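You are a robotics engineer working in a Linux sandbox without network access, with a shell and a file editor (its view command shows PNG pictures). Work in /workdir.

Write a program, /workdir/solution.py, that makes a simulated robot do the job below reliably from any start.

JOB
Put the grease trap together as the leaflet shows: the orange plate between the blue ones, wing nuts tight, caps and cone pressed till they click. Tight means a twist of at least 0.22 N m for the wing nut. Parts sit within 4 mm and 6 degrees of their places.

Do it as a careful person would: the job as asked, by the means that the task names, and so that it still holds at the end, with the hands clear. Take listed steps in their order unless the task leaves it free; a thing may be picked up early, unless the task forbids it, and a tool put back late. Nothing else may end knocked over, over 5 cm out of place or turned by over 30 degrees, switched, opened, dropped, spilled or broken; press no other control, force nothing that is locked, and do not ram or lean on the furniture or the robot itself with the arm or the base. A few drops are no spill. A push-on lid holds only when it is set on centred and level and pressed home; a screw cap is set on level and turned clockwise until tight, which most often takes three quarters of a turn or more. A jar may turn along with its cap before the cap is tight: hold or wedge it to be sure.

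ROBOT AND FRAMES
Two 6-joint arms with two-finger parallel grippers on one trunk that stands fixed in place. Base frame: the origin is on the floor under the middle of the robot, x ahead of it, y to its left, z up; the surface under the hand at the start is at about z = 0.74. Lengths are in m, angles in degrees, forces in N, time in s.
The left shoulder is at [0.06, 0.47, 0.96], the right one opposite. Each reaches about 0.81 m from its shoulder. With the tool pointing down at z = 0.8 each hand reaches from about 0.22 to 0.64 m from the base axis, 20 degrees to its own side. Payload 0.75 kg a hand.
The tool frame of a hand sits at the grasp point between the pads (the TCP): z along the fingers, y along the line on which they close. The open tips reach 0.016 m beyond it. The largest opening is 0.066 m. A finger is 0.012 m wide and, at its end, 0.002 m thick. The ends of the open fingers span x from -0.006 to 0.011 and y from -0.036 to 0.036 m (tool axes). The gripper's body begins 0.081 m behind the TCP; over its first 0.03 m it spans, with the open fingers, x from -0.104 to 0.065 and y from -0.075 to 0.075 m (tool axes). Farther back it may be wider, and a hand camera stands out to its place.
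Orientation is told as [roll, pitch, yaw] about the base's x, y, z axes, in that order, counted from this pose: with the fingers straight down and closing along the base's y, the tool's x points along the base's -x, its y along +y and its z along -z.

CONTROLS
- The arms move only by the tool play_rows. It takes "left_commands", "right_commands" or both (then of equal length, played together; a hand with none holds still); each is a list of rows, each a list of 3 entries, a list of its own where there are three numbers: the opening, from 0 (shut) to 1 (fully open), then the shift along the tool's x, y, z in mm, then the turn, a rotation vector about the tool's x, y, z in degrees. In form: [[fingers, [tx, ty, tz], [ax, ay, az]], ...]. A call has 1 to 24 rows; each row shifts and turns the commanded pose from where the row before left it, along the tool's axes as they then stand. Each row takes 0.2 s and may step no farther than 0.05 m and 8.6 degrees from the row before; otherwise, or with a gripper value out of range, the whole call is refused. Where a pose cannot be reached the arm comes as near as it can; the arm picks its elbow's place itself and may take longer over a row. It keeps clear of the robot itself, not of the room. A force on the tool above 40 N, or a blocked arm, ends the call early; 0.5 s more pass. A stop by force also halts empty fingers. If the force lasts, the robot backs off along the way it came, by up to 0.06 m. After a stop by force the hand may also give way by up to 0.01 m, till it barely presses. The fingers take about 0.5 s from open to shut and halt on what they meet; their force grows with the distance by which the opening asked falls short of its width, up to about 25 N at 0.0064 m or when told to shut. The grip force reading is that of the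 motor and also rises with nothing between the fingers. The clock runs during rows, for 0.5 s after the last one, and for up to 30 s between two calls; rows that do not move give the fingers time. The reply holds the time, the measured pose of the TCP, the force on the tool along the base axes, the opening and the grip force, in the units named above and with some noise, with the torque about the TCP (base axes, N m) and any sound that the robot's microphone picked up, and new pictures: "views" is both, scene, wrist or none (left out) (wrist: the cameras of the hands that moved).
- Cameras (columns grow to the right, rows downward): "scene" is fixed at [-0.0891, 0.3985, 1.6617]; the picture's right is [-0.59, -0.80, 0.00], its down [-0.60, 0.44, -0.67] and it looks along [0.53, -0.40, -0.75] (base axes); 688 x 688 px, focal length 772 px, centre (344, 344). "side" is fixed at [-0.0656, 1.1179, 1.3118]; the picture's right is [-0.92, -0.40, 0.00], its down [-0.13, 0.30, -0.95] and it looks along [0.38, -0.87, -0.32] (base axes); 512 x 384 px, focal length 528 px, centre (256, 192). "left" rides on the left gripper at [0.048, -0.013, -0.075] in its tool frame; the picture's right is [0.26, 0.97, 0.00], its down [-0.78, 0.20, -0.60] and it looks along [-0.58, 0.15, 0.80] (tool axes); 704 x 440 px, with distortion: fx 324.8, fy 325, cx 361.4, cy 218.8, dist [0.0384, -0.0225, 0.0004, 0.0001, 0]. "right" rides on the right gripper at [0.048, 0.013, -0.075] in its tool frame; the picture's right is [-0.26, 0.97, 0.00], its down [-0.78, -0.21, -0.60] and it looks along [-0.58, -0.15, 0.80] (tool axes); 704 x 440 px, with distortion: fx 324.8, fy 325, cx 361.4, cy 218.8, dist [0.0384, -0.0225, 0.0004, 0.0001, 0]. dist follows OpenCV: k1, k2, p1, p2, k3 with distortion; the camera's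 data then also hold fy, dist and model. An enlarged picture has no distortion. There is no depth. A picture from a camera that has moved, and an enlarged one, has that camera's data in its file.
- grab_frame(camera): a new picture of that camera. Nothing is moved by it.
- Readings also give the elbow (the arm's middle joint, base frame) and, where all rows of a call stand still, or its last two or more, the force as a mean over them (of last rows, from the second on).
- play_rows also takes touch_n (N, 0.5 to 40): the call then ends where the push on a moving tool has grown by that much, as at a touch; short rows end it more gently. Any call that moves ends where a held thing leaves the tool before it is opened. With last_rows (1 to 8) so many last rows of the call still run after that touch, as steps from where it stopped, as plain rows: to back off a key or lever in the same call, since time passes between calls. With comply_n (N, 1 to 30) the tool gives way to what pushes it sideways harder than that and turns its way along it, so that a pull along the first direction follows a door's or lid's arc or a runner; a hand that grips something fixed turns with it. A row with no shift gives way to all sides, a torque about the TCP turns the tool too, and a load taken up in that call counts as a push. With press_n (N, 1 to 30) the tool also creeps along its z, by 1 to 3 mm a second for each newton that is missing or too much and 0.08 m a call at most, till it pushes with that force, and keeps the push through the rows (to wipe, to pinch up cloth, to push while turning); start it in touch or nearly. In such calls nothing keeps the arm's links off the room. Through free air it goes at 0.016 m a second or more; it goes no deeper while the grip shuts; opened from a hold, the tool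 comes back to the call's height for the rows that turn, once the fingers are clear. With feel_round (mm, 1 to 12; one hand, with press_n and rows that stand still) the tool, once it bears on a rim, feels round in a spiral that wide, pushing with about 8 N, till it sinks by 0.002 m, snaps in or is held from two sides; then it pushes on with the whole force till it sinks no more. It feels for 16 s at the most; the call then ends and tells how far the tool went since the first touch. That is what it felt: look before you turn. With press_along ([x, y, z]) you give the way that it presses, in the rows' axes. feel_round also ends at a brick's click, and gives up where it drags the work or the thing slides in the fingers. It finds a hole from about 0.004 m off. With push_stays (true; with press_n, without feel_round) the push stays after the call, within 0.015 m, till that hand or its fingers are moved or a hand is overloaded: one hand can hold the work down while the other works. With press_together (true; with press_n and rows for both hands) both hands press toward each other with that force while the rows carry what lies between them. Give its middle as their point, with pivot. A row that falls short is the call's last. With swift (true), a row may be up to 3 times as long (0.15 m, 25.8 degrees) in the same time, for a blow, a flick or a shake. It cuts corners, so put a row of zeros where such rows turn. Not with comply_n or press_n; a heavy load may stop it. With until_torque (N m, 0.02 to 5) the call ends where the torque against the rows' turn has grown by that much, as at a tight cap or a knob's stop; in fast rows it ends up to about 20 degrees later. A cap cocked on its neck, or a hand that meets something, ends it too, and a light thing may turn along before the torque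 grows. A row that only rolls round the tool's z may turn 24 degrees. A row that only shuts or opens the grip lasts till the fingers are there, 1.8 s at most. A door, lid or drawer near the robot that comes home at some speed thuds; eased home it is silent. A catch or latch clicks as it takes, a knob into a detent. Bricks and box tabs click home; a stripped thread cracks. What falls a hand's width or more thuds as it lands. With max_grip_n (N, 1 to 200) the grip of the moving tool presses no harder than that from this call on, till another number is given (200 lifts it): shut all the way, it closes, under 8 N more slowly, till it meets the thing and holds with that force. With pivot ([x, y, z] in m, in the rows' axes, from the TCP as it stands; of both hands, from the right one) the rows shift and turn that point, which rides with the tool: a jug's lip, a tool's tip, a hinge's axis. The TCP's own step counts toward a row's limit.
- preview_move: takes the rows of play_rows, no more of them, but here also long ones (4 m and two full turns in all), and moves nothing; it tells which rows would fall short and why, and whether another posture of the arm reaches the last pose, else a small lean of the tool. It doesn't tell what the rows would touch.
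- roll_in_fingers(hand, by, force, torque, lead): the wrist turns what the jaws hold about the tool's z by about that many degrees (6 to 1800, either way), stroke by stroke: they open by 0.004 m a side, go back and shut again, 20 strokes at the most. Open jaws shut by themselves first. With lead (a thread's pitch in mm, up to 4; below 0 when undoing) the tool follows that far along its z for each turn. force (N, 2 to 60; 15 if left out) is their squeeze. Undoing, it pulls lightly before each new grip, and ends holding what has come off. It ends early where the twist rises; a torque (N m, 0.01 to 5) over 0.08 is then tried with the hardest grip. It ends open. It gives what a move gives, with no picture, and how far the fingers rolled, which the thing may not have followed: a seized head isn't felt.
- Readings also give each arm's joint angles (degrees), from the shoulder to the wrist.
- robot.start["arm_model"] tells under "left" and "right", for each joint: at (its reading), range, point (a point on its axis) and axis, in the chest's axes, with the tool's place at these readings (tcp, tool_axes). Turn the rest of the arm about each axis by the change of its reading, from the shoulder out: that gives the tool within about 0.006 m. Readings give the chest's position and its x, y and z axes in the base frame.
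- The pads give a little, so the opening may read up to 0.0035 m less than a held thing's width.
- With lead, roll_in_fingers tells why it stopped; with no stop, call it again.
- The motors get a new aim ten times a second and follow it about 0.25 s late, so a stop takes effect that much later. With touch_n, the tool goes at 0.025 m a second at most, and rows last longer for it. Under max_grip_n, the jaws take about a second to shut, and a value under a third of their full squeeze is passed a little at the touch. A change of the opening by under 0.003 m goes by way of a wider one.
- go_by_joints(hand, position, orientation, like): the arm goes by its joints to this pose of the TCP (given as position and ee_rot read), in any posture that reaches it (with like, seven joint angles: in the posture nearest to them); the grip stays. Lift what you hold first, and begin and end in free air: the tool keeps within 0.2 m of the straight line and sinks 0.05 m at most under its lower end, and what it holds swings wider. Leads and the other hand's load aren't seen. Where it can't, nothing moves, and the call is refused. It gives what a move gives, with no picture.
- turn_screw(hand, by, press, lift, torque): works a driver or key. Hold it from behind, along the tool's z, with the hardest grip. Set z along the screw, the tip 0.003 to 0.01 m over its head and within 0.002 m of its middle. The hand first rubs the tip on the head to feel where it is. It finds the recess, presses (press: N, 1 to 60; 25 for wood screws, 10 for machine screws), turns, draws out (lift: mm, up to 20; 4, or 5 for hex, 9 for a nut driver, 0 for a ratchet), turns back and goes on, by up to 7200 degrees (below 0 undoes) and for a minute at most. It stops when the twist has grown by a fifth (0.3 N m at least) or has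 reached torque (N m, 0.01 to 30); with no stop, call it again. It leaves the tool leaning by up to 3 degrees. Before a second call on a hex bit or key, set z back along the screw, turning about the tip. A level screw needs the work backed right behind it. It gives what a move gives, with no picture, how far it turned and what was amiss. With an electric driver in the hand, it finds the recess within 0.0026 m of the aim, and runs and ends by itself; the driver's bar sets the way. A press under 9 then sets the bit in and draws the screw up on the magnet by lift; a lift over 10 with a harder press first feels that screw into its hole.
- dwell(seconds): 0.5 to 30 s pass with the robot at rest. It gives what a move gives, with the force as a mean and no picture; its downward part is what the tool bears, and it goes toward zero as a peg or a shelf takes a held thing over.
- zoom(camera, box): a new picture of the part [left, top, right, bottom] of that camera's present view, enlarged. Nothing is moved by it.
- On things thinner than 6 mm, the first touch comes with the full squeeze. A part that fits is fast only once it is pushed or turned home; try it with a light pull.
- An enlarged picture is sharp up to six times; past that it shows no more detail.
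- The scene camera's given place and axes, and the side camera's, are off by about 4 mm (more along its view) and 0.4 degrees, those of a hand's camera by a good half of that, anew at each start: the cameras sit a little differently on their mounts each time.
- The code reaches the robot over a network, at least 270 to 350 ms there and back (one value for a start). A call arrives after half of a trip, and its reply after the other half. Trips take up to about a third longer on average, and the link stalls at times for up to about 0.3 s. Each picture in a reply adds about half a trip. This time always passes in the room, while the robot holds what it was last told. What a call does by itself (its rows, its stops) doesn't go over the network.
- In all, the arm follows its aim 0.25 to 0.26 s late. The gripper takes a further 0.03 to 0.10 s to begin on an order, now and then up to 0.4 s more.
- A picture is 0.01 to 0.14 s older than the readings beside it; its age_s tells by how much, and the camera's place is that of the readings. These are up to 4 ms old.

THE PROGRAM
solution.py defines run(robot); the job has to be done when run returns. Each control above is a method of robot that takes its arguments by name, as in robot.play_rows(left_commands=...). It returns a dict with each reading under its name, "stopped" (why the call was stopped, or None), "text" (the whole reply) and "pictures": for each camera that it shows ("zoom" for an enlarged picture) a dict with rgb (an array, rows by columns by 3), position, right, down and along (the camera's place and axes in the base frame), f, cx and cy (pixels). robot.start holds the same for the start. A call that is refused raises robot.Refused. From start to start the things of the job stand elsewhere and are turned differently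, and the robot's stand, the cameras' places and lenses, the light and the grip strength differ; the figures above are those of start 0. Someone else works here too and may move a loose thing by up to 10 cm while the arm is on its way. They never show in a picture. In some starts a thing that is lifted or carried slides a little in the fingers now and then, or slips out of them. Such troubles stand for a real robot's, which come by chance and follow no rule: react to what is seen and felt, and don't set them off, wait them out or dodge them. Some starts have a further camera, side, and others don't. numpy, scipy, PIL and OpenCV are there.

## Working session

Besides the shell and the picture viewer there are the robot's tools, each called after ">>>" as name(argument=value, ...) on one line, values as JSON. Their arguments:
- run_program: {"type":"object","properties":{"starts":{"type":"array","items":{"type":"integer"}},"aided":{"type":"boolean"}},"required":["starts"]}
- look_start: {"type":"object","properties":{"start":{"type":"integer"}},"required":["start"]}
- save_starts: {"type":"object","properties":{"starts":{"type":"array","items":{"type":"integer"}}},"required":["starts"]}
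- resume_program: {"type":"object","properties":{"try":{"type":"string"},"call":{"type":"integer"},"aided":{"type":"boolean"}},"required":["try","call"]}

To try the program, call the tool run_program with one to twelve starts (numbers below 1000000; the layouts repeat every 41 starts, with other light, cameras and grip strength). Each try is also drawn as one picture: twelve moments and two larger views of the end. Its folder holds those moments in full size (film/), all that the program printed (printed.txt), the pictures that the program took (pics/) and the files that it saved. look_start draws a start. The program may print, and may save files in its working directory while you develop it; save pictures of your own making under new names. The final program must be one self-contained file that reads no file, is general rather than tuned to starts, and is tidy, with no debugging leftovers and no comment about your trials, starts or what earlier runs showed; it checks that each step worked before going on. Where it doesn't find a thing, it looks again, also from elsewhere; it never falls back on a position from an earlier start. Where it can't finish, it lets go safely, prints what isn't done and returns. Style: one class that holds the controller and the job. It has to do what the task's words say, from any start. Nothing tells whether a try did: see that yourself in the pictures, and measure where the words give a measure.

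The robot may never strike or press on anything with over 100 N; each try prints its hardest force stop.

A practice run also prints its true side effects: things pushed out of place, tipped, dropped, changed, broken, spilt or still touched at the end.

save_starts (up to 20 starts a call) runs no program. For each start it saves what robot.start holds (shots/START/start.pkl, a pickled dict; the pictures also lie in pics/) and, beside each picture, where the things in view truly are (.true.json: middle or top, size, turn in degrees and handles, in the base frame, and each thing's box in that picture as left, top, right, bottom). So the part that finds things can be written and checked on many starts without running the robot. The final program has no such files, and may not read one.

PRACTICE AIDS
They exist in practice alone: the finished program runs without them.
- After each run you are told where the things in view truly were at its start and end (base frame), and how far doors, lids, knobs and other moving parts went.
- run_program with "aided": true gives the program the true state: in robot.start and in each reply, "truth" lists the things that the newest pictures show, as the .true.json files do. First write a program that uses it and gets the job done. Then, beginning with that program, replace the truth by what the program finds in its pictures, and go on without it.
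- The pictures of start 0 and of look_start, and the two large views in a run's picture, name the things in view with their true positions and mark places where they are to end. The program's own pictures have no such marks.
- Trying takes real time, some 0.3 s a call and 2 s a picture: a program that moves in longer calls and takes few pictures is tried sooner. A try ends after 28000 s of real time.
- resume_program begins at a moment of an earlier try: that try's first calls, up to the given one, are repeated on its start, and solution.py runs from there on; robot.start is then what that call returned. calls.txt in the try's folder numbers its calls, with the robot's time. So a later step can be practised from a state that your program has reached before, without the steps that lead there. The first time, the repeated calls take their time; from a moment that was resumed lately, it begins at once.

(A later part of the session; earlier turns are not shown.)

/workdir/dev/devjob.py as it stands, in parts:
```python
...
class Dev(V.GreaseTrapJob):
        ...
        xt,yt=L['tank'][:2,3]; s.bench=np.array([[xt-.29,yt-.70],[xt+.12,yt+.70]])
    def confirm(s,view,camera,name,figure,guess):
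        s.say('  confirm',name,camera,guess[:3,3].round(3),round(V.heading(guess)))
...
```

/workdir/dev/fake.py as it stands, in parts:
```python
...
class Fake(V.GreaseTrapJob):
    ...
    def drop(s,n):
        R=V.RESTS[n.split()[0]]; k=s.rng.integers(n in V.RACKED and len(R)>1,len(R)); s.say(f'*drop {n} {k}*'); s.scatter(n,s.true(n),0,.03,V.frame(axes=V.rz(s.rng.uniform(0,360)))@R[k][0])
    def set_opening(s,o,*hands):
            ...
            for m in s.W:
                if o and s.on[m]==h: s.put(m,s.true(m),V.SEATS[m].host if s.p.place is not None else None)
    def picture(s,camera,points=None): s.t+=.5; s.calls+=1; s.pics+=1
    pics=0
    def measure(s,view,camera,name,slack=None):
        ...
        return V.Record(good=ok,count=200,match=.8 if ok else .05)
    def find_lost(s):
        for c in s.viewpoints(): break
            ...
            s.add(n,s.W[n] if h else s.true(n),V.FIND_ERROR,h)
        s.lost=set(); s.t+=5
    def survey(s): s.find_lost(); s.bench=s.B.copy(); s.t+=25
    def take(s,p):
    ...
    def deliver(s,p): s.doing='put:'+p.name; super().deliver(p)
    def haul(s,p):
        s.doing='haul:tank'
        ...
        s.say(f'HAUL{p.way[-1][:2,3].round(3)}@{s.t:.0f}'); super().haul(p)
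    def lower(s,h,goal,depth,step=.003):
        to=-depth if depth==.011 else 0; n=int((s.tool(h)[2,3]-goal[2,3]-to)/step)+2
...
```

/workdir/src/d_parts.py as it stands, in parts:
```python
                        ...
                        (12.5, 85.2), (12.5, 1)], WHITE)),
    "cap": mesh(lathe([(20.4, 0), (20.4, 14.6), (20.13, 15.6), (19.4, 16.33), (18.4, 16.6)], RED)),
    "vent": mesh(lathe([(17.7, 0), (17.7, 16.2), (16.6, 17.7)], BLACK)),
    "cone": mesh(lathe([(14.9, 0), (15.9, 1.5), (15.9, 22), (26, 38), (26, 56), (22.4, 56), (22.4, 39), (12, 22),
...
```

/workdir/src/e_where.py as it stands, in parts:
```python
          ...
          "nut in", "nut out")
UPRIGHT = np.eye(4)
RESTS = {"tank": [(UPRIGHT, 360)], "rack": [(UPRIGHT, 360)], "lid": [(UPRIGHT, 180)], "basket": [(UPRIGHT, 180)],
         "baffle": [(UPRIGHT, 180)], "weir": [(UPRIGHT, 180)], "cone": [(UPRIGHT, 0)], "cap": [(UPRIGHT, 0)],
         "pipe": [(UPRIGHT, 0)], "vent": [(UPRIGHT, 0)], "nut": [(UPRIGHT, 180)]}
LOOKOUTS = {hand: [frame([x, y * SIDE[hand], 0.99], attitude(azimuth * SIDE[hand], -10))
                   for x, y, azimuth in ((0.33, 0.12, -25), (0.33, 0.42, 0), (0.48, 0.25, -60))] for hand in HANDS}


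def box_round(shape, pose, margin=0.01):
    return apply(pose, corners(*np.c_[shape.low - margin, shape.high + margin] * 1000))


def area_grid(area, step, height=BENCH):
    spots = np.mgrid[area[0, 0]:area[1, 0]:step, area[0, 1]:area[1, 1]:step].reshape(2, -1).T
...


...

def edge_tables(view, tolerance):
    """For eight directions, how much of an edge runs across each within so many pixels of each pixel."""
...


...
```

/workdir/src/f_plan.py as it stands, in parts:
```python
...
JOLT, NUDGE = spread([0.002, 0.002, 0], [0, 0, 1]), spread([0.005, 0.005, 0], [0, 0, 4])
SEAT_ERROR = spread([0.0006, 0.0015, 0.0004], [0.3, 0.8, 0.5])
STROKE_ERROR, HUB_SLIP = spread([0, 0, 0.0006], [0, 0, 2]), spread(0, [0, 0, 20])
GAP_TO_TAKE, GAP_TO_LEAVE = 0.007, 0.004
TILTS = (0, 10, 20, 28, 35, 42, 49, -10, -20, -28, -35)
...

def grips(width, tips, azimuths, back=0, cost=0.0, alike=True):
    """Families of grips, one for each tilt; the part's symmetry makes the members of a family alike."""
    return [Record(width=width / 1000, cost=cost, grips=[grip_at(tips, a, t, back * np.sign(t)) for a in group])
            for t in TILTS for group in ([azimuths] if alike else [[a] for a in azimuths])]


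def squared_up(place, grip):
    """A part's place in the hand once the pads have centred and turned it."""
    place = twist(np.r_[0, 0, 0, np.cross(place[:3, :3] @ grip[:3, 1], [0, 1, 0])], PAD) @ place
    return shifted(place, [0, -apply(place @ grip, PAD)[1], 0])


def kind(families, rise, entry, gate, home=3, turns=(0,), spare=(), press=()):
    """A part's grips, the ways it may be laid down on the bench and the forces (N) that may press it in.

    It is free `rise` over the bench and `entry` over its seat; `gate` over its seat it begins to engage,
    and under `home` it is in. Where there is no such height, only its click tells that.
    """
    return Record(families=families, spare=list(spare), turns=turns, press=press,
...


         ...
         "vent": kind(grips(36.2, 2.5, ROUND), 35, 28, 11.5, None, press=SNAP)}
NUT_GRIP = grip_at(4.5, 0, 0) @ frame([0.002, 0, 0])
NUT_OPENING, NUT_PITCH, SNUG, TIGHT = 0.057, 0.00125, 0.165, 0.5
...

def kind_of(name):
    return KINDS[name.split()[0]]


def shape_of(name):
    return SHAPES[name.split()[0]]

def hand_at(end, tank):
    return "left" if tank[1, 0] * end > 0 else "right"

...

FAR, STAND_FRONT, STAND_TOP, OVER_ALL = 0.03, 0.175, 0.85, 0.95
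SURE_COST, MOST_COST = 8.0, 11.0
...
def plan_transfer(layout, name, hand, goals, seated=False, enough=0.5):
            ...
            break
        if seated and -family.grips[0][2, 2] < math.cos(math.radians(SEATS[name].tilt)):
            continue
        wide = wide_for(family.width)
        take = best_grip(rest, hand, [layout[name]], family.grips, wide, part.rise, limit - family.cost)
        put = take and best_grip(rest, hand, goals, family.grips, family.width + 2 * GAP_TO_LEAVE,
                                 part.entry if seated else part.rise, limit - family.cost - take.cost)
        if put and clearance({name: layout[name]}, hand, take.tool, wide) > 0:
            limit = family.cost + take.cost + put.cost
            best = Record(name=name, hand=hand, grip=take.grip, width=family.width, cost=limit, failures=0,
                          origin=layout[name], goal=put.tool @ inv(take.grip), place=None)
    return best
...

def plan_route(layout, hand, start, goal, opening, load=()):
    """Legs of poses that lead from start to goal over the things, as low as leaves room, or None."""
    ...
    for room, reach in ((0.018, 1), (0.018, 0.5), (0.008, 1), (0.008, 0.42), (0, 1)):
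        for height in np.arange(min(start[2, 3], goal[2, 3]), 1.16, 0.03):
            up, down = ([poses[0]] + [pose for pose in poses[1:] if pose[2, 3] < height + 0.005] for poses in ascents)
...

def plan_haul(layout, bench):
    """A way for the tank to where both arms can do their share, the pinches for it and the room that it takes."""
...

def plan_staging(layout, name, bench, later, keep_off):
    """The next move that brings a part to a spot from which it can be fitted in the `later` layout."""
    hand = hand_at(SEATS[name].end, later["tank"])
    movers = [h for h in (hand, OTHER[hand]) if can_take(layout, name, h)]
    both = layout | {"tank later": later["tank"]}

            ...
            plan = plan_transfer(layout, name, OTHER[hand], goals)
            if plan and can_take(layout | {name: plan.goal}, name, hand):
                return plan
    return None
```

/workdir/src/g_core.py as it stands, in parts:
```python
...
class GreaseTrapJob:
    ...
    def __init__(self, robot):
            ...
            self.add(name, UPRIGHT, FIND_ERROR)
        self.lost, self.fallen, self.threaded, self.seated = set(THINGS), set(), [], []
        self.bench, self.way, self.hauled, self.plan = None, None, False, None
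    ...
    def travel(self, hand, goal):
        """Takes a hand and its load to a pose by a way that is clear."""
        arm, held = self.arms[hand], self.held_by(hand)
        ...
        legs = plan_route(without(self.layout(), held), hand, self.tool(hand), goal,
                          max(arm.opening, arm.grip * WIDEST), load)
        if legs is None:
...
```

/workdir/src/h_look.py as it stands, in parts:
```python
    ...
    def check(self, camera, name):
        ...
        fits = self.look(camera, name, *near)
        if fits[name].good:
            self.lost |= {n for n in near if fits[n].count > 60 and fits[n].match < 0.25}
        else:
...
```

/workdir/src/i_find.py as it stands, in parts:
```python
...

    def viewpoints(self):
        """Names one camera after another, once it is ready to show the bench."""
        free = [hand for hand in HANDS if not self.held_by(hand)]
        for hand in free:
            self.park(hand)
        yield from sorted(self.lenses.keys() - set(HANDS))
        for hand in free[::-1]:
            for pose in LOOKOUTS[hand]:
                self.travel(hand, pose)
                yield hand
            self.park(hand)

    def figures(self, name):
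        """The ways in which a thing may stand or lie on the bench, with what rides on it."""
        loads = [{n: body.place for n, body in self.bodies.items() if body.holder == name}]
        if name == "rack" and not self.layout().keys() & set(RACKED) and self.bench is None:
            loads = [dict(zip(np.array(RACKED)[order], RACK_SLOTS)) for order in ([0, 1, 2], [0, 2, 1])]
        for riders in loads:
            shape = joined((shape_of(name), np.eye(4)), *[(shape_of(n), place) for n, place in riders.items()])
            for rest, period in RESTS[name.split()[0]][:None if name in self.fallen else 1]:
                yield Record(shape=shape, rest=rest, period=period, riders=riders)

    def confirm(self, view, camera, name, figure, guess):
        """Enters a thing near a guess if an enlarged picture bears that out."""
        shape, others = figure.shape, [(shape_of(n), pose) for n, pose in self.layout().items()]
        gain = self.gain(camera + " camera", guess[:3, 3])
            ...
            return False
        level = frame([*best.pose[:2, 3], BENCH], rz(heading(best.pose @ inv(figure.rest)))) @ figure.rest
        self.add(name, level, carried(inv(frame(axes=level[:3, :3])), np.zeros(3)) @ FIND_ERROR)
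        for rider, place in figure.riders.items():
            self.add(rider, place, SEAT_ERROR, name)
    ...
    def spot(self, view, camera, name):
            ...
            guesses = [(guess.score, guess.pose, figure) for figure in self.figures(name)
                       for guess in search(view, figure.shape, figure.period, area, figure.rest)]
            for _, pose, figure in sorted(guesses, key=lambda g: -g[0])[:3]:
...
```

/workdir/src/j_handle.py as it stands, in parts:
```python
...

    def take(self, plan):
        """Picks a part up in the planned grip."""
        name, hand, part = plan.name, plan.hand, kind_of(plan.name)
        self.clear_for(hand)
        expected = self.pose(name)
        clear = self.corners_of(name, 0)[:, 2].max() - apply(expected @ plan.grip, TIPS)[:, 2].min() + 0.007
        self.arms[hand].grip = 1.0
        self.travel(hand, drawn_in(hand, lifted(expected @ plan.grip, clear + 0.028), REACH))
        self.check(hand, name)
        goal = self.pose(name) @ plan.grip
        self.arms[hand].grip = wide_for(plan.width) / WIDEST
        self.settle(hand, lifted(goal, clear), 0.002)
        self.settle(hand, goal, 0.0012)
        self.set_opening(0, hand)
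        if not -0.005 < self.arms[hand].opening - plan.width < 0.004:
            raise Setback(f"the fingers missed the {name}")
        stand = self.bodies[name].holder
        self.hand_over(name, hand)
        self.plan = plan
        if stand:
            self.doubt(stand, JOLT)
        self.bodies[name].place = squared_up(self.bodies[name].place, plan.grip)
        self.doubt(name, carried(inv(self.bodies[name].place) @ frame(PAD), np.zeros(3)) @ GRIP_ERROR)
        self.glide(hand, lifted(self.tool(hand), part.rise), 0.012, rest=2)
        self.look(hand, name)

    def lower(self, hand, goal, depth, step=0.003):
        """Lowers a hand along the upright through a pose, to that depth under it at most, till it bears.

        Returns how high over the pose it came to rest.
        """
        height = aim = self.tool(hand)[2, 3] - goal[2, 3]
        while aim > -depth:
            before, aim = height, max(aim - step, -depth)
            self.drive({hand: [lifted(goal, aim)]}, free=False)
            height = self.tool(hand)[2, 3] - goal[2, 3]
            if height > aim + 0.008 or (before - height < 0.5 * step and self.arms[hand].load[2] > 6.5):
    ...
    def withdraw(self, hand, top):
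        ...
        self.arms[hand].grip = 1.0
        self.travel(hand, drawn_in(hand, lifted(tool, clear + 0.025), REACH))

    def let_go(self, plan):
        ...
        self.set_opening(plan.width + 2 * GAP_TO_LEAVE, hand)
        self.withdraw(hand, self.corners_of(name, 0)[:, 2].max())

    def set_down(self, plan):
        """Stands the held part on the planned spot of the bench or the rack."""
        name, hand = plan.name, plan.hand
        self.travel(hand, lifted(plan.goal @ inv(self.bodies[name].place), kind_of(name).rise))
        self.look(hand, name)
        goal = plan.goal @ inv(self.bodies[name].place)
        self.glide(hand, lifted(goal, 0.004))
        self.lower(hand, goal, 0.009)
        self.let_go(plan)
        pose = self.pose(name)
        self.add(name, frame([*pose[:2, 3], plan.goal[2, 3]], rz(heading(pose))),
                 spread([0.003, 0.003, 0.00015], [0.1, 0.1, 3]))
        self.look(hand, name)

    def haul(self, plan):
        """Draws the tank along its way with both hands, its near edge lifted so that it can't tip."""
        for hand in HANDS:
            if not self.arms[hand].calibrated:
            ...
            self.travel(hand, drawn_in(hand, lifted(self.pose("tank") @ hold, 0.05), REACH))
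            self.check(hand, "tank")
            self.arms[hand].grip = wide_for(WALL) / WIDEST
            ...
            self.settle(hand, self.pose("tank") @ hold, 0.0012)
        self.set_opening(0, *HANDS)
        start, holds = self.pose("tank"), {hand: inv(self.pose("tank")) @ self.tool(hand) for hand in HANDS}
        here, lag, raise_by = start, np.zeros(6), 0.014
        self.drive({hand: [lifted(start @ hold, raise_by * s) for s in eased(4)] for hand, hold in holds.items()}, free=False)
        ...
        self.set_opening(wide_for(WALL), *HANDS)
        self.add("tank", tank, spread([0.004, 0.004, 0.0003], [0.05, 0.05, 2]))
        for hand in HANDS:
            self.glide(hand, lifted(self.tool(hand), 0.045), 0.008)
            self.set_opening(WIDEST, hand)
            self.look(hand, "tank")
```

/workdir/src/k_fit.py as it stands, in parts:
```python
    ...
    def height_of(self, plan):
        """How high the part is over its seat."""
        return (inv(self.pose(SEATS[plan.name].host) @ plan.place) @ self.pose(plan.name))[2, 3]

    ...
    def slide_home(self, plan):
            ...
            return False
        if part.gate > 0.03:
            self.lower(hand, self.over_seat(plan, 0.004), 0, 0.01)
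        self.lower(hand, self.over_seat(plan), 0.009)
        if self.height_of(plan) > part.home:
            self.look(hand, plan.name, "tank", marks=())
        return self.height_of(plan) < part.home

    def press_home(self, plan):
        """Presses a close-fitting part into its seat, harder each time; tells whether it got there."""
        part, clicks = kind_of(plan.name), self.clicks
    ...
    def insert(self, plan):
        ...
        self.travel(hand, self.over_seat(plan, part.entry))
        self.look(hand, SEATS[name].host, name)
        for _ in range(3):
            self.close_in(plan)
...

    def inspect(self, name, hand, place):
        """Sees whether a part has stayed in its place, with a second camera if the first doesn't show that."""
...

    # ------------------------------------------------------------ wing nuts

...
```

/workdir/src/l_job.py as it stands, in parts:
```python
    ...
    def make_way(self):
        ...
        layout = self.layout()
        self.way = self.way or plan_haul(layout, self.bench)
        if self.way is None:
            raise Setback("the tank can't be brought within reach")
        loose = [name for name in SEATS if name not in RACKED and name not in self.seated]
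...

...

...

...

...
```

View /workdir/tmp/m.png

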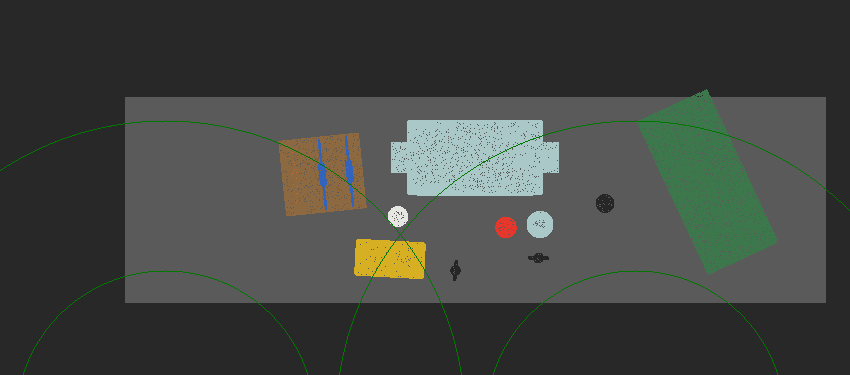

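```bash
cd /workdir; cp -r src tmp/src_ctx7a; python - <<'EOF'
def sub(f,a,b):
    s=open(f).read(); assert s.count(a)==1,(f,a,s.count(a)); open(f,'w').write(s.replace(a,b))
def between(f,a,b,new):
    s=open(f).read(); i=s.index(a); j=s.index(b,i) if b else len(s); open(f,'w').write(s[:i]+new+s[j:])
# ---- parts
D='src/d_parts.py'
sub(D,'lathe([(20.4, 0), (20.4, 14.6), (20.13, 15.6), (19.4, 16.33), (18.4, 16.6)], RED)','lathe([(16.2, 12.2), (16.2, 0), (20.4, 0), (20.4, 14.6), (20.13, 15.6), (19.4, 16.33), (18.4, 16.6)], RED)')
sub(D,'lathe([(17.7, 0), (17.7, 16.2), (16.6, 17.7)], BLACK)','lathe([(14, 11.5), (14, 0), (17.7, 0), (17.7, 16.2), (16.6, 17.7)], BLACK)')
# ---- where
W='src/e_where.py'
between(W,'UPRIGHT = np.eye(4)','LOOKOUTS =','''UPRIGHT = np.eye(4)
FALL_ERROR = spread([0.007, 0.007, 0.006], 8)
PERIODS = {"tank": 360, "rack": 360, "lid": 180, "basket": 180, "baffle": 180, "weir": 180, "nut": 180}
PLATE_TUMBLES = ((87.5, 0), (65, 0), (40, 0), (18, 0))
TUMBLES = {"baffle": PLATE_TUMBLES, "weir": PLATE_TUMBLES, "basket": ((90, 0), (35, 0), (0, 25)),
           "lid": ((0, 0), (18, 0), (0, 22), (0, 48)), "pipe": ((86.5, 0), (180, 0)), "cone": ((77, 0), (180, 0)),
           "cap": ((90, 0), (180, 0)), "vent": ((90, 0), (180, 0)), "nut": ((0, 90), (0, 139), (0, 180))}
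''')
sub(W,'''def box_round(''','''def sort_of(name):
    return name.split()[0]


def shape_of(name):
    return SHAPES[sort_of(name)]


def tumbled(name):
    """The ways in which a fallen part may lie on the bench, the one on its side first."""
    rests = [frame(axes=rx(roll) @ ry(pitch)) for pitch, roll in TUMBLES[sort_of(name)]]
    clouds = [apply(rest, shape_of(name).points) for rest in rests]
    return [shifted(rest, -np.r_[(points.min(0) + points.max(0))[:2] / 2, points[:, 2].min()])
            for rest, points in zip(rests, clouds)]


def box_round(''')
sub(W,'''def edge_tables(''','''def likeness(view, tables, shape, pose, others):
    """How well the picture's colours suit a shape where the other things leave it in sight."""
    pixels = project(view, apply(pose, shape.middle + 0.9 * (shape.cloud[::len(shape.cloud) // 150 + 1] - shape.middle)))
    pixels = pixels[((pixels > 0) & (pixels < view.size - 1)).all(1)]
    hit = cast(view, [(shape, pose), *others], pixels)
    column, row = pixels[hit.body == 0].astype(int).T
    return tables[hit.paint[hit.body == 0], row, column].sum() / (len(row) + 10)


def edge_tables(''')
sub(W,'''def area_grid(''','''def lookout_for(hand, point):
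    """A pose from which a hand's camera sees a point from close by."""
    azimuth = math.degrees(math.atan2(*(point - SHOULDER[hand])[1::-1]))
    at = np.r_[point[:2], max(point[2] + 0.11, 0.9)] - rz(azimuth) @ [0.06, 0, 0]
    return drawn_in(hand, frame(at, attitude(azimuth)), 0.58)


def area_grid(''')
# ---- plan
F='src/f_plan.py'
between(F,'def kind_of(name):','def hand_at','''def kind_of(name):
    return KINDS[sort_of(name)]


''')
between(F,'def grips(width','def squared_up','''def grips(width, tips, azimuths, back=0, cost=0.0, alike=True):
    """Families of grips, one for each tilt; the part's symmetry makes the members of a family alike."""
    return [Record(width=width / 1000, cost=cost, shallow=False,
                   grips=[grip_at(tips, a, t, back * np.sign(t)) for a in group])
            for t in TILTS for group in ([azimuths] if alike else [[a] for a in azimuths])]


def pinches(width, height, azimuths, tilts, depth=8):
    """Families of grips for a part that lies, at this height of its axis and with the tips so deep beyond that."""
    def pinch(azimuth, tilt):
        back = 6.5 * abs(math.sin(math.radians(tilt))) + 5.5 * abs(math.cos(math.radians(tilt))) - depth
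        return frame(rz(azimuth) @ [-back * np.sign(tilt), 0, height] / 1000, attitude(azimuth, tilt)) @ frame(-PAD)

    return [Record(width=width / 1000, cost=1.0, shallow=depth < 0, grips=[pinch(a, sense * t) for a in azimuths])
            for t in tilts for sense in (1, -1)]


''')
between(F,'def kind(families','NUT_GRIP =','''def kind(families, spare, rise, entry, gate, home=3, turns=(0,), press=()):
    """A part's grips, those for moving it only, the ways it may be stood and the forces (N) that may press it in.

    It is free `rise` over the bench and `entry` over its seat; `gate` over its seat it begins to engage,
    and under `home` it is in. Where there is no such height, only its click tells that.
    """
    return Record(families=families, spare=spare, turns=turns, press=press,
                  rise=rise / 1000, entry=entry / 1000, gate=gate / 1000, home=home and home / 1000)


def cap_kind(width, entry, gate):
    return kind(grips(width, 2.5, ROUND), pinches(width, 6, ROUND, (90, 132, 138)), 35, entry, gate, None, press=SNAP)


SNAP = (9, 17, 26)
PLATE = kind(grips(12, 88, ALONG_Y) + grips(12, 88, ALONG_Y, 11, 0.4) + grips(12, 94.5, ALONG_Y, 11, 1.0)
             + pinches(42, 96, ALONG_X, (54, 48, 42), -4), pinches(42, 96, ALONG_X, (90, 70), -4), 60, 122, 109.3, turns=())
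KINDS = {"baffle": PLATE, "weir": PLATE, "cap": cap_kind(40.8, 50, 12), "vent": cap_kind(35.6, 28, 11.5),
         "basket": kind(grips(12.4, 53, ALONG_X), [], 30, 87, 74.8, turns=range(0, 180, 30)),
         "pipe": kind(grips(31, 74, ROUND), pinches(31, 50, ROUND, (45, 90)) + pinches(31, 16, ROUND, (135,)),
                      30, 122, 21.3, press=(9, 15)),
         "lid": kind(grips(16, 10, ALONG_X, alike=False), [], 30, 32, 18.8, turns=range(0, 360, 30)),
         "nut": kind(grips(19, 2.5, ALONG_X), grips(41.6, 9, ALONG_Y, cost=1.5) + pinches(19, 1, ALONG_Y, (135, 150), 5)
                     + [family for turn in (-15, 0, 15) for family in pinches(46, 17, np.add(ALONG_Y, turn), (45, 90), 6.5)],
                     35, 28, 14, 11.3, range(0, 180, 15), (5,)),
         "cone": kind(grips(52, 39, ROUND), pinches(52, 46, ROUND, (80,)) + pinches(31.8, 11, ROUND, (128,)),
                      30, 30, 16, None, press=SNAP)}
''')
sub(F,'GAP_TO_TAKE, GAP_TO_LEAVE = 0.007, 0.004','GAP_TO_TAKE, GAP_TO_LEAVE, SHALLOW_DROP = 0.007, 0.004, 0.045')
sub(F,'''        put = take and best_grip(rest, hand, goals, family.grips, family.width + 2 * GAP_TO_LEAVE,
                                 part.entry if seated else part.rise, limit - family.cost - take.cost)
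''','''        drop = SHALLOW_DROP if seated and family.shallow else 0.0
        put = take and best_grip(rest, hand, [lifted(goal, drop) for goal in goals], family.grips,
                                 family.width + 2 * GAP_TO_LEAVE, part.entry - drop if seated else part.rise,
                                 limit - family.cost - take.cost)
''')
sub(F,'''                          origin=layout[name], goal=put.tool @ inv(take.grip), place=None)''','''                          origin=layout[name], goal=lifted(put.tool @ inv(take.grip), -drop), place=None,
                          shallow=family.shallow, drop=drop)''')
sub(F,'''        if seated and -family.grips[0][2, 2] < math.cos(math.radians(SEATS[name].tilt)):
            continue
''','''        if seated and -family.grips[0][2, 2] < math.cos(math.radians(SEATS[name].tilt)):
            continue
        if family.shallow and lean_of(layout[name]) < 30:
            continue
''')
between(F,'def plan_haul','def plan_staging','''def tank_way(start, station, lag):
    """Evenly spaced poses from start to station; the greater the lag, the later the tank goes sideways."""
    shares = np.linspace(0, 1, 60)
    poses = [shifted(blend(start, station, s), [0, (s ** lag - s) * (station[1, 3] - start[1, 3]), 0]) for s in shares]
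    run = np.cumsum([0] + [distance(A, B) + 1e-6 for A, B in zip(poses, poses[1:])])
    return [poses[k] for k in np.searchsorted(run, np.linspace(0, run[-1], 9))]


def plan_haul(layout, bench):
    """A way for the tank to where both arms can do their share, the pinches for it and the room that it takes."""
    start, tank = layout["tank"], SHAPES["tank"].cloud
    fixed = {name: pose for name, pose in layout.items() if name in ("rack", "lid", *RACKED)}
    for room, edge in ((0.014, 0.08), (0.008, 0.065), (0.0, 0.05)):
        spots = area_grid(np.array([[max(bench[0, 0] + edge, 0.29), -0.085], [0.47, 0.12]]), 0.015)
        for at in sorted(spots, key=lambda at: np.linalg.norm((at[:2] - STATION) * [1, 1.5])):
            station = frame(at, rz(90 * np.sign(start[1, 0])))
            if gap_to(fixed, apply(station, tank), room) < 0:
                continue
            if not all(can_fit(fixed | {"tank": station}, name) for name in RACKED if name in fixed):
                continue
            for way in (tank_way(start, station, lag) for lag in (1, 2, 4, 10, 0.4)):
                swept = np.vstack([apply(pose, tank) for pose in way[2:]])
                holds = gap_to(fixed, swept, room) >= 0 and {hand: plan_hold(fixed, hand, way[::2]) for hand in HANDS}
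                if holds and all(hold is not None for hold in holds.values()):
                    hands = [apply(pose @ holds[hand], hand_cloud(hand, 17)[0][::3]) for hand in HANDS for pose in way]
                    shade = apply(station, tank * [1, 1, 0] + [0, 0, 0.015])
                    return Record(way=way, holds=holds, swept=np.vstack([swept, shade, *hands]))
    return None


def free_spots(layout, name, bench, keep_off, wish, rest=UPRIGHT):
    """Lists of poses on the bench that leave a part room, spot by spot, the most wished for first."""
    cloud, turns = apply(rest, shape_of(name).cloud), kind_of(name).turns if rest is UPRIGHT else range(0, 360, 30)
    if not turns:
        return
    points = np.vstack([apply(pose, shape_of(other).cloud) for other, pose in without(layout, name).items()] + keep_off)
    taken = cKDTree(points[points[:, 2] < BENCH + 0.125, :2])
    spots = area_grid(bench, 0.02)[:, :2]
    spots = spots[taken.query(spots)[0] > 0.04]
    outline = np.vstack([cloud[ConvexHull(cloud[:, :2]).vertices[::2]], cloud[::len(cloud) // 25 + 1]])
    room = np.zeros((len(spots), len(turns)))
    for k, turn in enumerate(turns):
        covered = spots[:, None] + (outline @ rz(turn).T)[:, :2]
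        inside = ((covered > bench[0] + 0.02) & (covered < bench[1] - 0.02)).all((1, 2))
        room[inside, k] = np.minimum(taken.query(covered[inside], distance_upper_bound=0.09)[0].min(1), 0.09)
    cost = wish(spots) + 2 * (1 - room.max(1) / 0.09) ** 2
    chosen = []
    for k in np.argsort(cost):
        if room[k].max() > 0.025 and all(np.linalg.norm(spots[k] - at) > 0.035 for at in chosen):
            chosen.append(spots[k])
            yield [frame([*spots[k], BENCH], rz(turn)) @ rest for turn, own in zip(turns, room[k])
                   if own > max(0.025, room[k].max() - 0.02)]


''')
between(F,'''            if plan and can_take(layout | {name: plan.goal}, name, hand):''',None,'''            if plan and can_take(layout | {name: plan.goal}, name, hand):
                return plan

    def can_right(goal):
        stands = [frame([*goal[:2, 3], BENCH], rz(turn)) for turn in kind_of(name).turns]
        if not stands:
            return can_fit(later | {name: goal}, name)
        return plan_transfer(layout | {name: goal}, name, hand, stands, enough=MOST_COST) is not None

    for wish in (handy, between) if lean_of(layout[name]) > 30 else ():
        for goals in islice(free_spots(both, name, bench, keep_off, wish, tumbled(name)[0]), 8):
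            for mover in movers:
                plans = [plan_transfer(layout, name, mover, [goal], enough=3) for goal in goals]
                for plan in sorted(filter(None, plans), key=lambda plan: plan.cost):
                    if can_right(plan.goal):
                        return plan
    return None
''')
sub(F,'''"""The next move that brings a part to a spot from which it can be fitted in the `later` layout."""''','''"""The next move that brings a part to a spot from which it can be fitted in the `later` layout.

    Failing that, it goes to where the other hand can take it over; one that lies is laid so that it can be righted.
    """''')
sub(F,'def plan_route(layout, hand, start, goal, opening, load=()):','def plan_route(layout, hand, start, goal, opening, load, lowest):')
sub(F,'np.arange(min(start[2, 3], goal[2, 3]), 1.16, 0.03)','np.arange(max(min(start[2, 3], goal[2, 3]), lowest), 1.16, 0.03)')
sub(F,'0.03, 0.175, 0.85, 0.95','0.03, 0.175, 0.85, 0.99')
# ---- core
G='src/g_core.py'
sub(G,'max(arm.opening, arm.grip * WIDEST), load)','max(arm.opening, arm.grip * WIDEST), load, OVER_ALL if self.lost else BENCH)')
sub(G,'"""Takes a hand and its load to a pose by a way that is clear."""','"""Takes a hand and its load to a pose by a way that is clear, and high up while something is lost."""')
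sub(G,'self.lost, self.fallen, self.threaded, self.seated = set(THINGS), set(), [], []','self.lost, self.fallen, self.refuted, self.threaded, self.seated = set(THINGS), {}, [], [], []')
# ---- look
H='src/h_look.py'
between(H,'''        if fits[name].good:
            self.lost |=''','''        if self.lost:''','''        holder = self.bodies[name].holder
        if fits[name].good:
            self.lost |= {n for n in near if fits[n].count > 60 and fits[n].match < 0.25}
        elif holder and any(found.good and holder in (n, self.bodies[n].holder) for n, found in fits.items()):
            self.mislay(name)
        else:
            self.lost.add(holder or name)
''')
# ---- find
I='src/i_find.py'
between(I,'    def viewpoints','    def confirm','''    def viewpoints(self):
        """Names one camera after another, once it is ready to show the bench."""
        for hand in HANDS:
            self.park(hand)
        yield from sorted(self.lenses.keys() - set(HANDS))
        for hand in HANDS[::-1]:
            for pose in LOOKOUTS[hand]:
                self.travel(hand, pose)
                yield hand
            self.park(hand)

    def figures(self, name):
        """A thing's shape with what rides on it, or may ride on it."""
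        loads = [{n: body.place for n, body in self.bodies.items() if body.holder == name}]
        if name == "rack" and self.bench is None:
            loads = [dict(zip(np.array(RACKED)[order], RACK_SLOTS)) for order in ([0, 1, 2], [0, 2, 1])]
        for riders in loads:
            shape = joined((shape_of(name), UPRIGHT), *[(shape_of(n), place) for n, place in riders.items()])
            yield Record(shape=shape, riders=riders)

    def stand(self, name, pose, root):
        """Enters a thing as standing level on the bench near this pose."""
        self.add(name, frame([*pose[:2, 3], BENCH], rz(heading(pose))), root)

''')
between(I,'''        level = frame([*best.pose[:2, 3], BENCH]''','''        for rider, place''','''        self.stand(name, best.pose, FIND_ERROR)
''')
sub(I,'search(view, figure.shape, figure.period, area, figure.rest)]','search(view, figure.shape, PERIODS.get(sort_of(name), 0), area, UPRIGHT)]')
between(I,'    def find_lost','    def survey','''    def landings(self, view, name, area):
        """Poses in which a fallen part may have come to rest: straight under where it fell, or tumbled."""
        shape, last, tank = shape_of(name), self.fallen[name], self.corners_of("tank")[:, :2]
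        depth = apply(last, shape.points)[:, 2].min() - BENCH
        poses = [lifted(last, -down) for down in np.linspace(depth, 0, int(abs(depth) / 0.014) + 2)]
        rests = [(UPRIGHT, PERIODS.get(sort_of(name), 0))] + [(rest, 360) for rest in tumbled(name)]
        floors = [(area, 0), (np.array([tank.min(0), tank.max(0)]), (RIM + LID * ("lid" in self.seated)) / 1000)]
        return poses + [guess.pose for within, height in floors for rest, period in rests
                        for guess in search(view, shape, period, within, lifted(rest, height), 2)]

    def hunt(self, camera, name):
        """Searches new pictures for a part that may lie anyhow, first near to where it fell."""
        shape, layout = shape_of(name), self.layout()
        others = [(shape_of(n), pose) for n, pose in layout.items()]

        def fitted(view, guess, rounds):
            pivot = apply(guess, shape.middle)
            gain = self.gain(camera + " camera", pivot)
            found = fit([view], shape, guess, np.linalg.cholesky(gain @ self.cov @ gain.T + FALL_ERROR ** 2), others, pivot, rounds)
            refuted = any(np.all(np.abs(difference(found.pose, pose)) < [0.012] * 3 + [0.3, 0.3, 4]) for pose in self.refuted)
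            found.merit = found.match * min(found.count / 100, 3) ** 0.15 * (not refuted)
            return found

        self.fallen.setdefault(name, self.pose(name))
        for area in (self.fallen[name][:2, 3] + [[-0.15], [0.15]], WORK_AREA):
            view = self.picture(camera, corners(*area.T * 1000, (BENCH * 1000, BENCH * 1000 + 130)))
            blot(view, [apply(pose, own.points) for own, pose in others if own.paints[0] == shape.paints[0]], 1)
            tables, best = paint_tables(view, shape.paints[:1]), None
            rough = [fitted(view, guess, 2) for guess in self.landings(view, name, area)]
            for found in rough:
                found.colour = likeness(view, tables, shape, found.pose, others)
            for guess in sorted(rough, key=lambda found: -found.merit * found.colour)[:4]:
                if guess.match > 0.33 and guess.colour > 0.35:
                    if best is None or distance(best.pose, guess.pose) > shape.radius:
                        close = self.picture(camera, box_round(shape, guess.pose, 0.02))
                    found = fitted(close, guess.pose, 3)
                    found.merit, found.view = found.merit * guess.colour, close
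                    best = found if best is None or found.merit > best.merit else best
            if best and best.match > 0.45 and best.merit > 0:
                self.add(name, best.pose, carried(inv(frame(axes=best.pose[:3, :3])), np.zeros(3)) @ FALL_ERROR)
                self.lost.remove(name)
                self.measure(best.view, camera, name)
                return

    def examine(self, name):
        """Takes a close look at a fallen part, which tells how it lies or that it isn't there."""
        middle = apply(self.pose(name), shape_of(name).middle)
        hand = min(HANDS, key=lambda hand: np.linalg.norm(middle - SHOULDER[hand]))
        self.clear_for(hand)
        pose = lookout_for(hand, middle)
        while clearance(self.layout(), hand, pose, WIDEST) < 0.02 and pose[2, 3] < 1.05:
            pose = drawn_in(hand, lifted(pose, 0.02), 0.58)
        self.travel(hand, pose)
        found, pose = self.look(hand, name)[name], self.pose(name)
        if found.count > 60 and not found.good:
            self.refuted.append(pose)
            self.lost.add(name)
            raise Setback(f"that wasn't the {name}")
        if lean_of(pose) < 7 and abs(pose[2, 3] - BENCH) < 0.003:
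            self.stand(name, pose, SET_ERROR)

    def find_lost(self):
        """Looks for all that is lost, from one viewpoint after another."""
        sought = sorted(self.lost)
        for camera in self.viewpoints():
            view = self.picture(camera)
            for name in self.layout():
                if name in ("tank", "lid", "rack"):
                    self.measure(view, camera, name)
            for name in THINGS:
                if name in self.lost and name not in self.fallen and not self.bodies[name].holder:
                    self.spot(view, camera, name)
                if name in self.lost and name in SEATS and self.bench is not None:
                    self.hunt(camera, name)
            if not self.lost:
                break
        else:
            raise Setback("these can't be found: " + ", ".join(sorted(self.lost)))
        for name in sought:
            if name in self.fallen:
                self.examine(name)

''')
sub(F,'SEAT_ERROR = spread([0.0006, 0.0015, 0.0004], [0.3, 0.8, 0.5])','SEAT_ERROR, SET_ERROR = spread([0.0006, 0.0015, 0.0004], [0.3, 0.8, 0.5]), spread([0.003, 0.003, 0.00015], [0.1, 0.1, 3])')
# ---- handle
J='src/j_handle.py'
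between(J,'    def take(self','    def lower','''    def take(self, plan):
        """Picks a part up in the planned grip, unless it turns out to have fallen into its seat."""
        name, hand, part = plan.name, plan.hand, kind_of(plan.name)
        self.clear_for(hand)
        expected = self.pose(name)
        clear = self.top_of(name) - apply(expected @ plan.grip, TIPS)[:, 2].min() + 0.007
        self.arms[hand].grip = 1.0
        self.travel(hand, drawn_in(hand, lifted(expected @ plan.grip, clear + 0.028), REACH))
        self.check(hand, name)
        if self.fallen.pop(name, None) is not None and plan.place is not None and part.home and self.sits(name):
            return self.note_seated(name)
        goal, others = self.pose(name) @ plan.grip, without(self.layout(), name)
        if clearance(others, hand, lifted(goal, 0.002), wide_for(plan.width)) < -0.002:
            raise Setback(f"there is no room for the fingers round the {name}")
        self.arms[hand].grip = wide_for(plan.width) / WIDEST
        self.settle(hand, lifted(goal, clear), 0.002)
        self.settle(hand, goal, 0.0012)
        if plan.shallow:
            self.lower(hand, goal, 0.0055, 0.0015)
        self.set_opening(0, hand)
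        if not -0.005 < self.arms[hand].opening - plan.width < 0.004:
            raise Setback(f"the fingers missed the {name}")
        stand = self.bodies[name].holder
        self.hand_over(name, hand)
        self.plan = plan
        if stand:
            self.doubt(stand, JOLT)
        self.bodies[name].place = squared_up(self.bodies[name].place, plan.grip)
        self.doubt(name, carried(inv(self.bodies[name].place) @ frame(PAD), np.zeros(3)) @ GRIP_ERROR)
        rise, cloud = part.rise, apply(self.pose(name), shape_of(name).cloud)
        while rise < part.entry and gap_to(others, cloud + [0, 0, rise], 0.004) < 0:
            rise += 0.01
        self.glide(hand, lifted(self.tool(hand), rise), 0.012, rest=2)
        self.look(hand, name)

''')
sub(J,'''        self.travel(hand, drawn_in(hand, lifted(tool, clear + 0.025), REACH))''','''        self.glide(hand, drawn_in(hand, lifted(tool, clear + 0.025), REACH), rest=2)''')
sub(J,'self.withdraw(hand, self.corners_of(name, 0)[:, 2].max())','self.withdraw(hand, self.top_of(name))')
sub('src/k_fit.py','self.withdraw(hand, self.corners_of(name, 0)[:, 2].max())','self.withdraw(hand, self.top_of(name))')
open(H,'a').write('''

    def top_of(self, name):
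        return apply(self.pose(name), shape_of(name).points)[:, 2].max()
''')
between(J,'    def set_down','    def haul','''    def set_down(self, plan):
        """Puts the held part on the planned spot; one that isn't stood on the bench is then looked for anew."""
        name, hand = plan.name, plan.hand
        self.travel(hand, lifted(plan.goal @ inv(self.bodies[name].place), kind_of(name).rise))
        self.look(hand, name)
        goal = plan.goal @ inv(self.bodies[name].place)
        self.settle(hand, lifted(goal, kind_of(name).rise - 0.008), 0.002, self.bodies[name].place[:3, 3])
        self.glide(hand, lifted(goal, 0.004))
        self.lower(hand, goal, 0.009)
        self.let_go(plan)
        if lean_of(plan.goal) < 3 and plan.goal[2, 3] < BENCH + 0.003:
            self.stand(name, self.pose(name), SET_ERROR)
            self.look(hand, name)
        else:
            self.mislay(name)

''')
sub(J,'''        self.set_opening(0, *HANDS)
''','''        self.set_opening(0, *HANDS)
        self.lost.add("tank")
''')
sub(J,'''        self.add("tank", tank, spread([0.004, 0.004, 0.0003], [0.05, 0.05, 2]))
''','''        self.stand("tank", tank, spread([0.004, 0.004, 0.00015], [0.05, 0.05, 2]))
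        self.lost.remove("tank")
''')
sub(J,'''            self.look(hand, "tank")''','''            self.check(hand, "tank")''')
# ---- fit
K='src/k_fit.py'
between(K,'''        if part.gate > 0.03:''','    def press_home','''        if part.gate > 0.03:
            self.lower(hand, self.over_seat(plan, plan.drop + 0.004), 0, 0.01)
        if not plan.drop:
            self.lower(hand, self.over_seat(plan), 0.009)
        if self.height_of(plan) > part.home + 1.2 * plan.drop:
            self.look(hand, plan.name, "tank", marks=())
        return self.height_of(plan) < part.home + 1.2 * plan.drop

''')
sub(K,'''        self.look(hand, SEATS[name].host, name)
        for _ in range(3):''','''        if not self.look(hand, SEATS[name].host, name)[SEATS[name].host].good:
            self.study(plan)
        for _ in range(3):''')
between(K,'    def inspect','    # ------------------------------------------------------------ wing nuts','''    def offset_of(self, name):
        """A part's pose as seen from its seat."""
        return inv(self.pose(SEATS[name].host) @ SEATS[name].places[0]) @ self.pose(name)

    def sits(self, name):
        offset = self.offset_of(name)
        return np.linalg.norm(offset[:2, 3]) < 0.004 and offset[2, 3] < kind_of(name).home + 0.0005 and lean_of(offset) < 5.5

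    def put_in_seat(self, name):
        """Enters a part as riding in its seat; a nut keeps its height and heading."""
        place, offset = SEATS[name].places[0], self.offset_of(name)
        if name in NUTS:
            place = place @ frame([0, 0, offset[2, 3]], rz(heading(offset)))
        self.add(name, place, SEAT_ERROR, SEATS[name].host)

    def note_seated(self, name):
        if self.bodies[name].holder != SEATS[name].host:
            self.put_in_seat(name)
        (self.threaded if name in NUTS else self.seated).append(name)

    def inspect(self, name, hand):
        """Sees whether a part has stayed in its seat, with a second camera if the first doesn't show that."""
        fits, place = [], self.bodies[name].place
        for camera, points in ((hand, None), ("scene", self.corners_of(name, 0.05))):
            self.add(name, place, SEAT_ERROR, SEATS[name].host)
            fits.append(self.look(camera, name, points=points)[name])
            if fits[-1].good and self.sits(name):
                return
        if any(found.good or found.count > 60 for found in fits):
            self.mislay(name)
            raise Setback(f"the {name} doesn't sit in its place")

    def leave_seated(self, plan):
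        """Lets go of a part in its seat; one that has clicked in needs no further look."""
        name = plan.name
        if name in NUTS:
            self.start_thread(plan)
        self.let_go(plan)
        self.put_in_seat(name)
        self.doubt("tank", JOLT / 2)
        if kind_of(name).home:
            self.inspect(name, plan.hand)
        self.note_seated(name)

''')
sub(K,'''        return (inv(self.pose(SEATS[plan.name].host) @ plan.place) @ self.pose(plan.name))[2, 3]''','''        return self.offset_of(plan.name)[2, 3]''')
# ---- job
L='src/l_job.py'
sub(L,'plan_haul(layout, self.bench)','plan_haul(without(layout, *self.seated), self.bench)')
sub(L,'''        loose = [name for name in SEATS if name not in RACKED and name not in self.seated]
''','''        loose = [name for name in SEATS if not self.bodies[name].holder]
''')
sub(L,'''        self.haul(self.way)
        self.hauled = True''','''        way, self.way = self.way, None
        if np.linalg.norm(difference(way.way[0], way.way[-1]) * [1, 1, 0, 0, 0, 0.15]) > 0.015:
            self.haul(way)
        self.hauled = True''')
sub(L,'''        elif self.lost:
            self.way = None
            self.find_lost()
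        elif self.plan:
            self.deliver(self.plan)
''','''        elif self.plan:
            self.deliver(self.plan)
        elif self.lost:
            if self.lost & {"tank", "rack", "lid"}:
                self.way = None
            if "tank" in self.lost and "lid" not in self.seated:
                self.hauled = False
            self.find_lost()
''')
sub(L,'''        self.fallen.add(name)
''','''        self.fallen[name], self.refuted = self.pose(name), []
        self.threaded = [nut for nut in self.threaded if nut != name]
''')
sub(L,'if plan.failures == 2:','if plan.failures == 2 or self.lost:')
between(L,'''        low = [hand for hand in HANDS''','    def work','''        low = [hand for hand in HANDS if not self.held_by(hand) and self.tool(hand)[2, 3] < 0.93]
        for hand in low:
            self.drive({hand: [self.tool(hand)]}, free=False)
            self.set_opening(self.arms[hand].opening + 2 * GAP_TO_LEAVE, hand)
        for hand in low:
            self.withdraw(hand, self.tool(hand)[2, 3])

''')
# ---- fake
s=open('dev/fake.py').read()
s=s.replace("R=V.RESTS[n.split()[0]]; k=s.rng.integers(n in V.RACKED and len(R)>1,len(R));","R=[np.eye(4)]+V.tumbled(n); k=1 if n in V.RACKED else 0 if n=='lid' else s.rng.integers(2) if n=='basket' else s.rng.integers(len(R));").replace("@R[k][0])","@R[k])")
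s=s.replace("""        s.lost=set(); s.t+=5
""","""        sought,s.lost=s.lost,set(); s.t+=5
        for n in sought:
            if n in s.fallen: s.examine(n)
""")
s=s.replace("if o and s.on[m]==h: s.put(m,s.true(m),V.SEATS[m].host if s.p.place is not None else None)","if o and s.on[m]==h:\n                    s.put(m,V.lifted(s.true(m),-s.p.drop*(s.p.place is not None)),V.SEATS[m].host if s.p.place is not None else None)\n                    if s.p.place is not None and m not in V.NUTS: s.W[m]=V.SEATS[m].places[0]")
open('dev/fake.py','w').write(s)
EOF
grep -n "RESTS\|\.split()" src/*.py dev/devjob.py | cut -c1-120; rm -f tmp/fk/*; OMP_NUM_THREADS=1 timeout 570 python dev/fake.py 0 0 0 26 2 -v | sed -e 's/baffle /b/g; s/nut /n/g; s/basket/bk/g' | cut -c1-630
```

```text
src/e_where.py:19:    return name.split()[0]
dev/devjob.py:44:                c_=[x for x in s.truth if NAMES.get(x['name'])==name.split()[0]]
dev/devjob.py:71:            sh=V.shape_of(n); c=V.apply(P,sh.middle); c_=[x for x in t if NAMES.get(x['name'])==n.split
dev/devjob.py:85:    def insert(s,p): s.say('INSERT',p.name); super().insert(p); s.say('RESTS',round(s.height_of(p)*1000
2/0 ok t1336 c596 p105 cpu44 >bk:l10 >pipe:l49 >cap:r20 >nin:l20 >nout:r10 >cone:r0 HAUL[0.39 0.02]@318 bk:l0 bin:l28 bout:l42 weir:l42 pipe:r0 cap:r0 lid:r20 nin:l0 nout:r0 cone:r35 vent:r0
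26/0 ok t1365 c605 p105 cpu44 >bk:l0 >pipe:r20 >cap:r10 >nin:l28 >nout:r0 >cone:r0 HAUL[0.38 0.02]@323 bk:l0 bin:l28 bout:l28 weir:l10 pipe:r0 cap:r0 lid:r10 nin:l0 nout:r0 cone:r35 vent:r0
ok 2.0 of 2 mean time 1350.2000000000007
```

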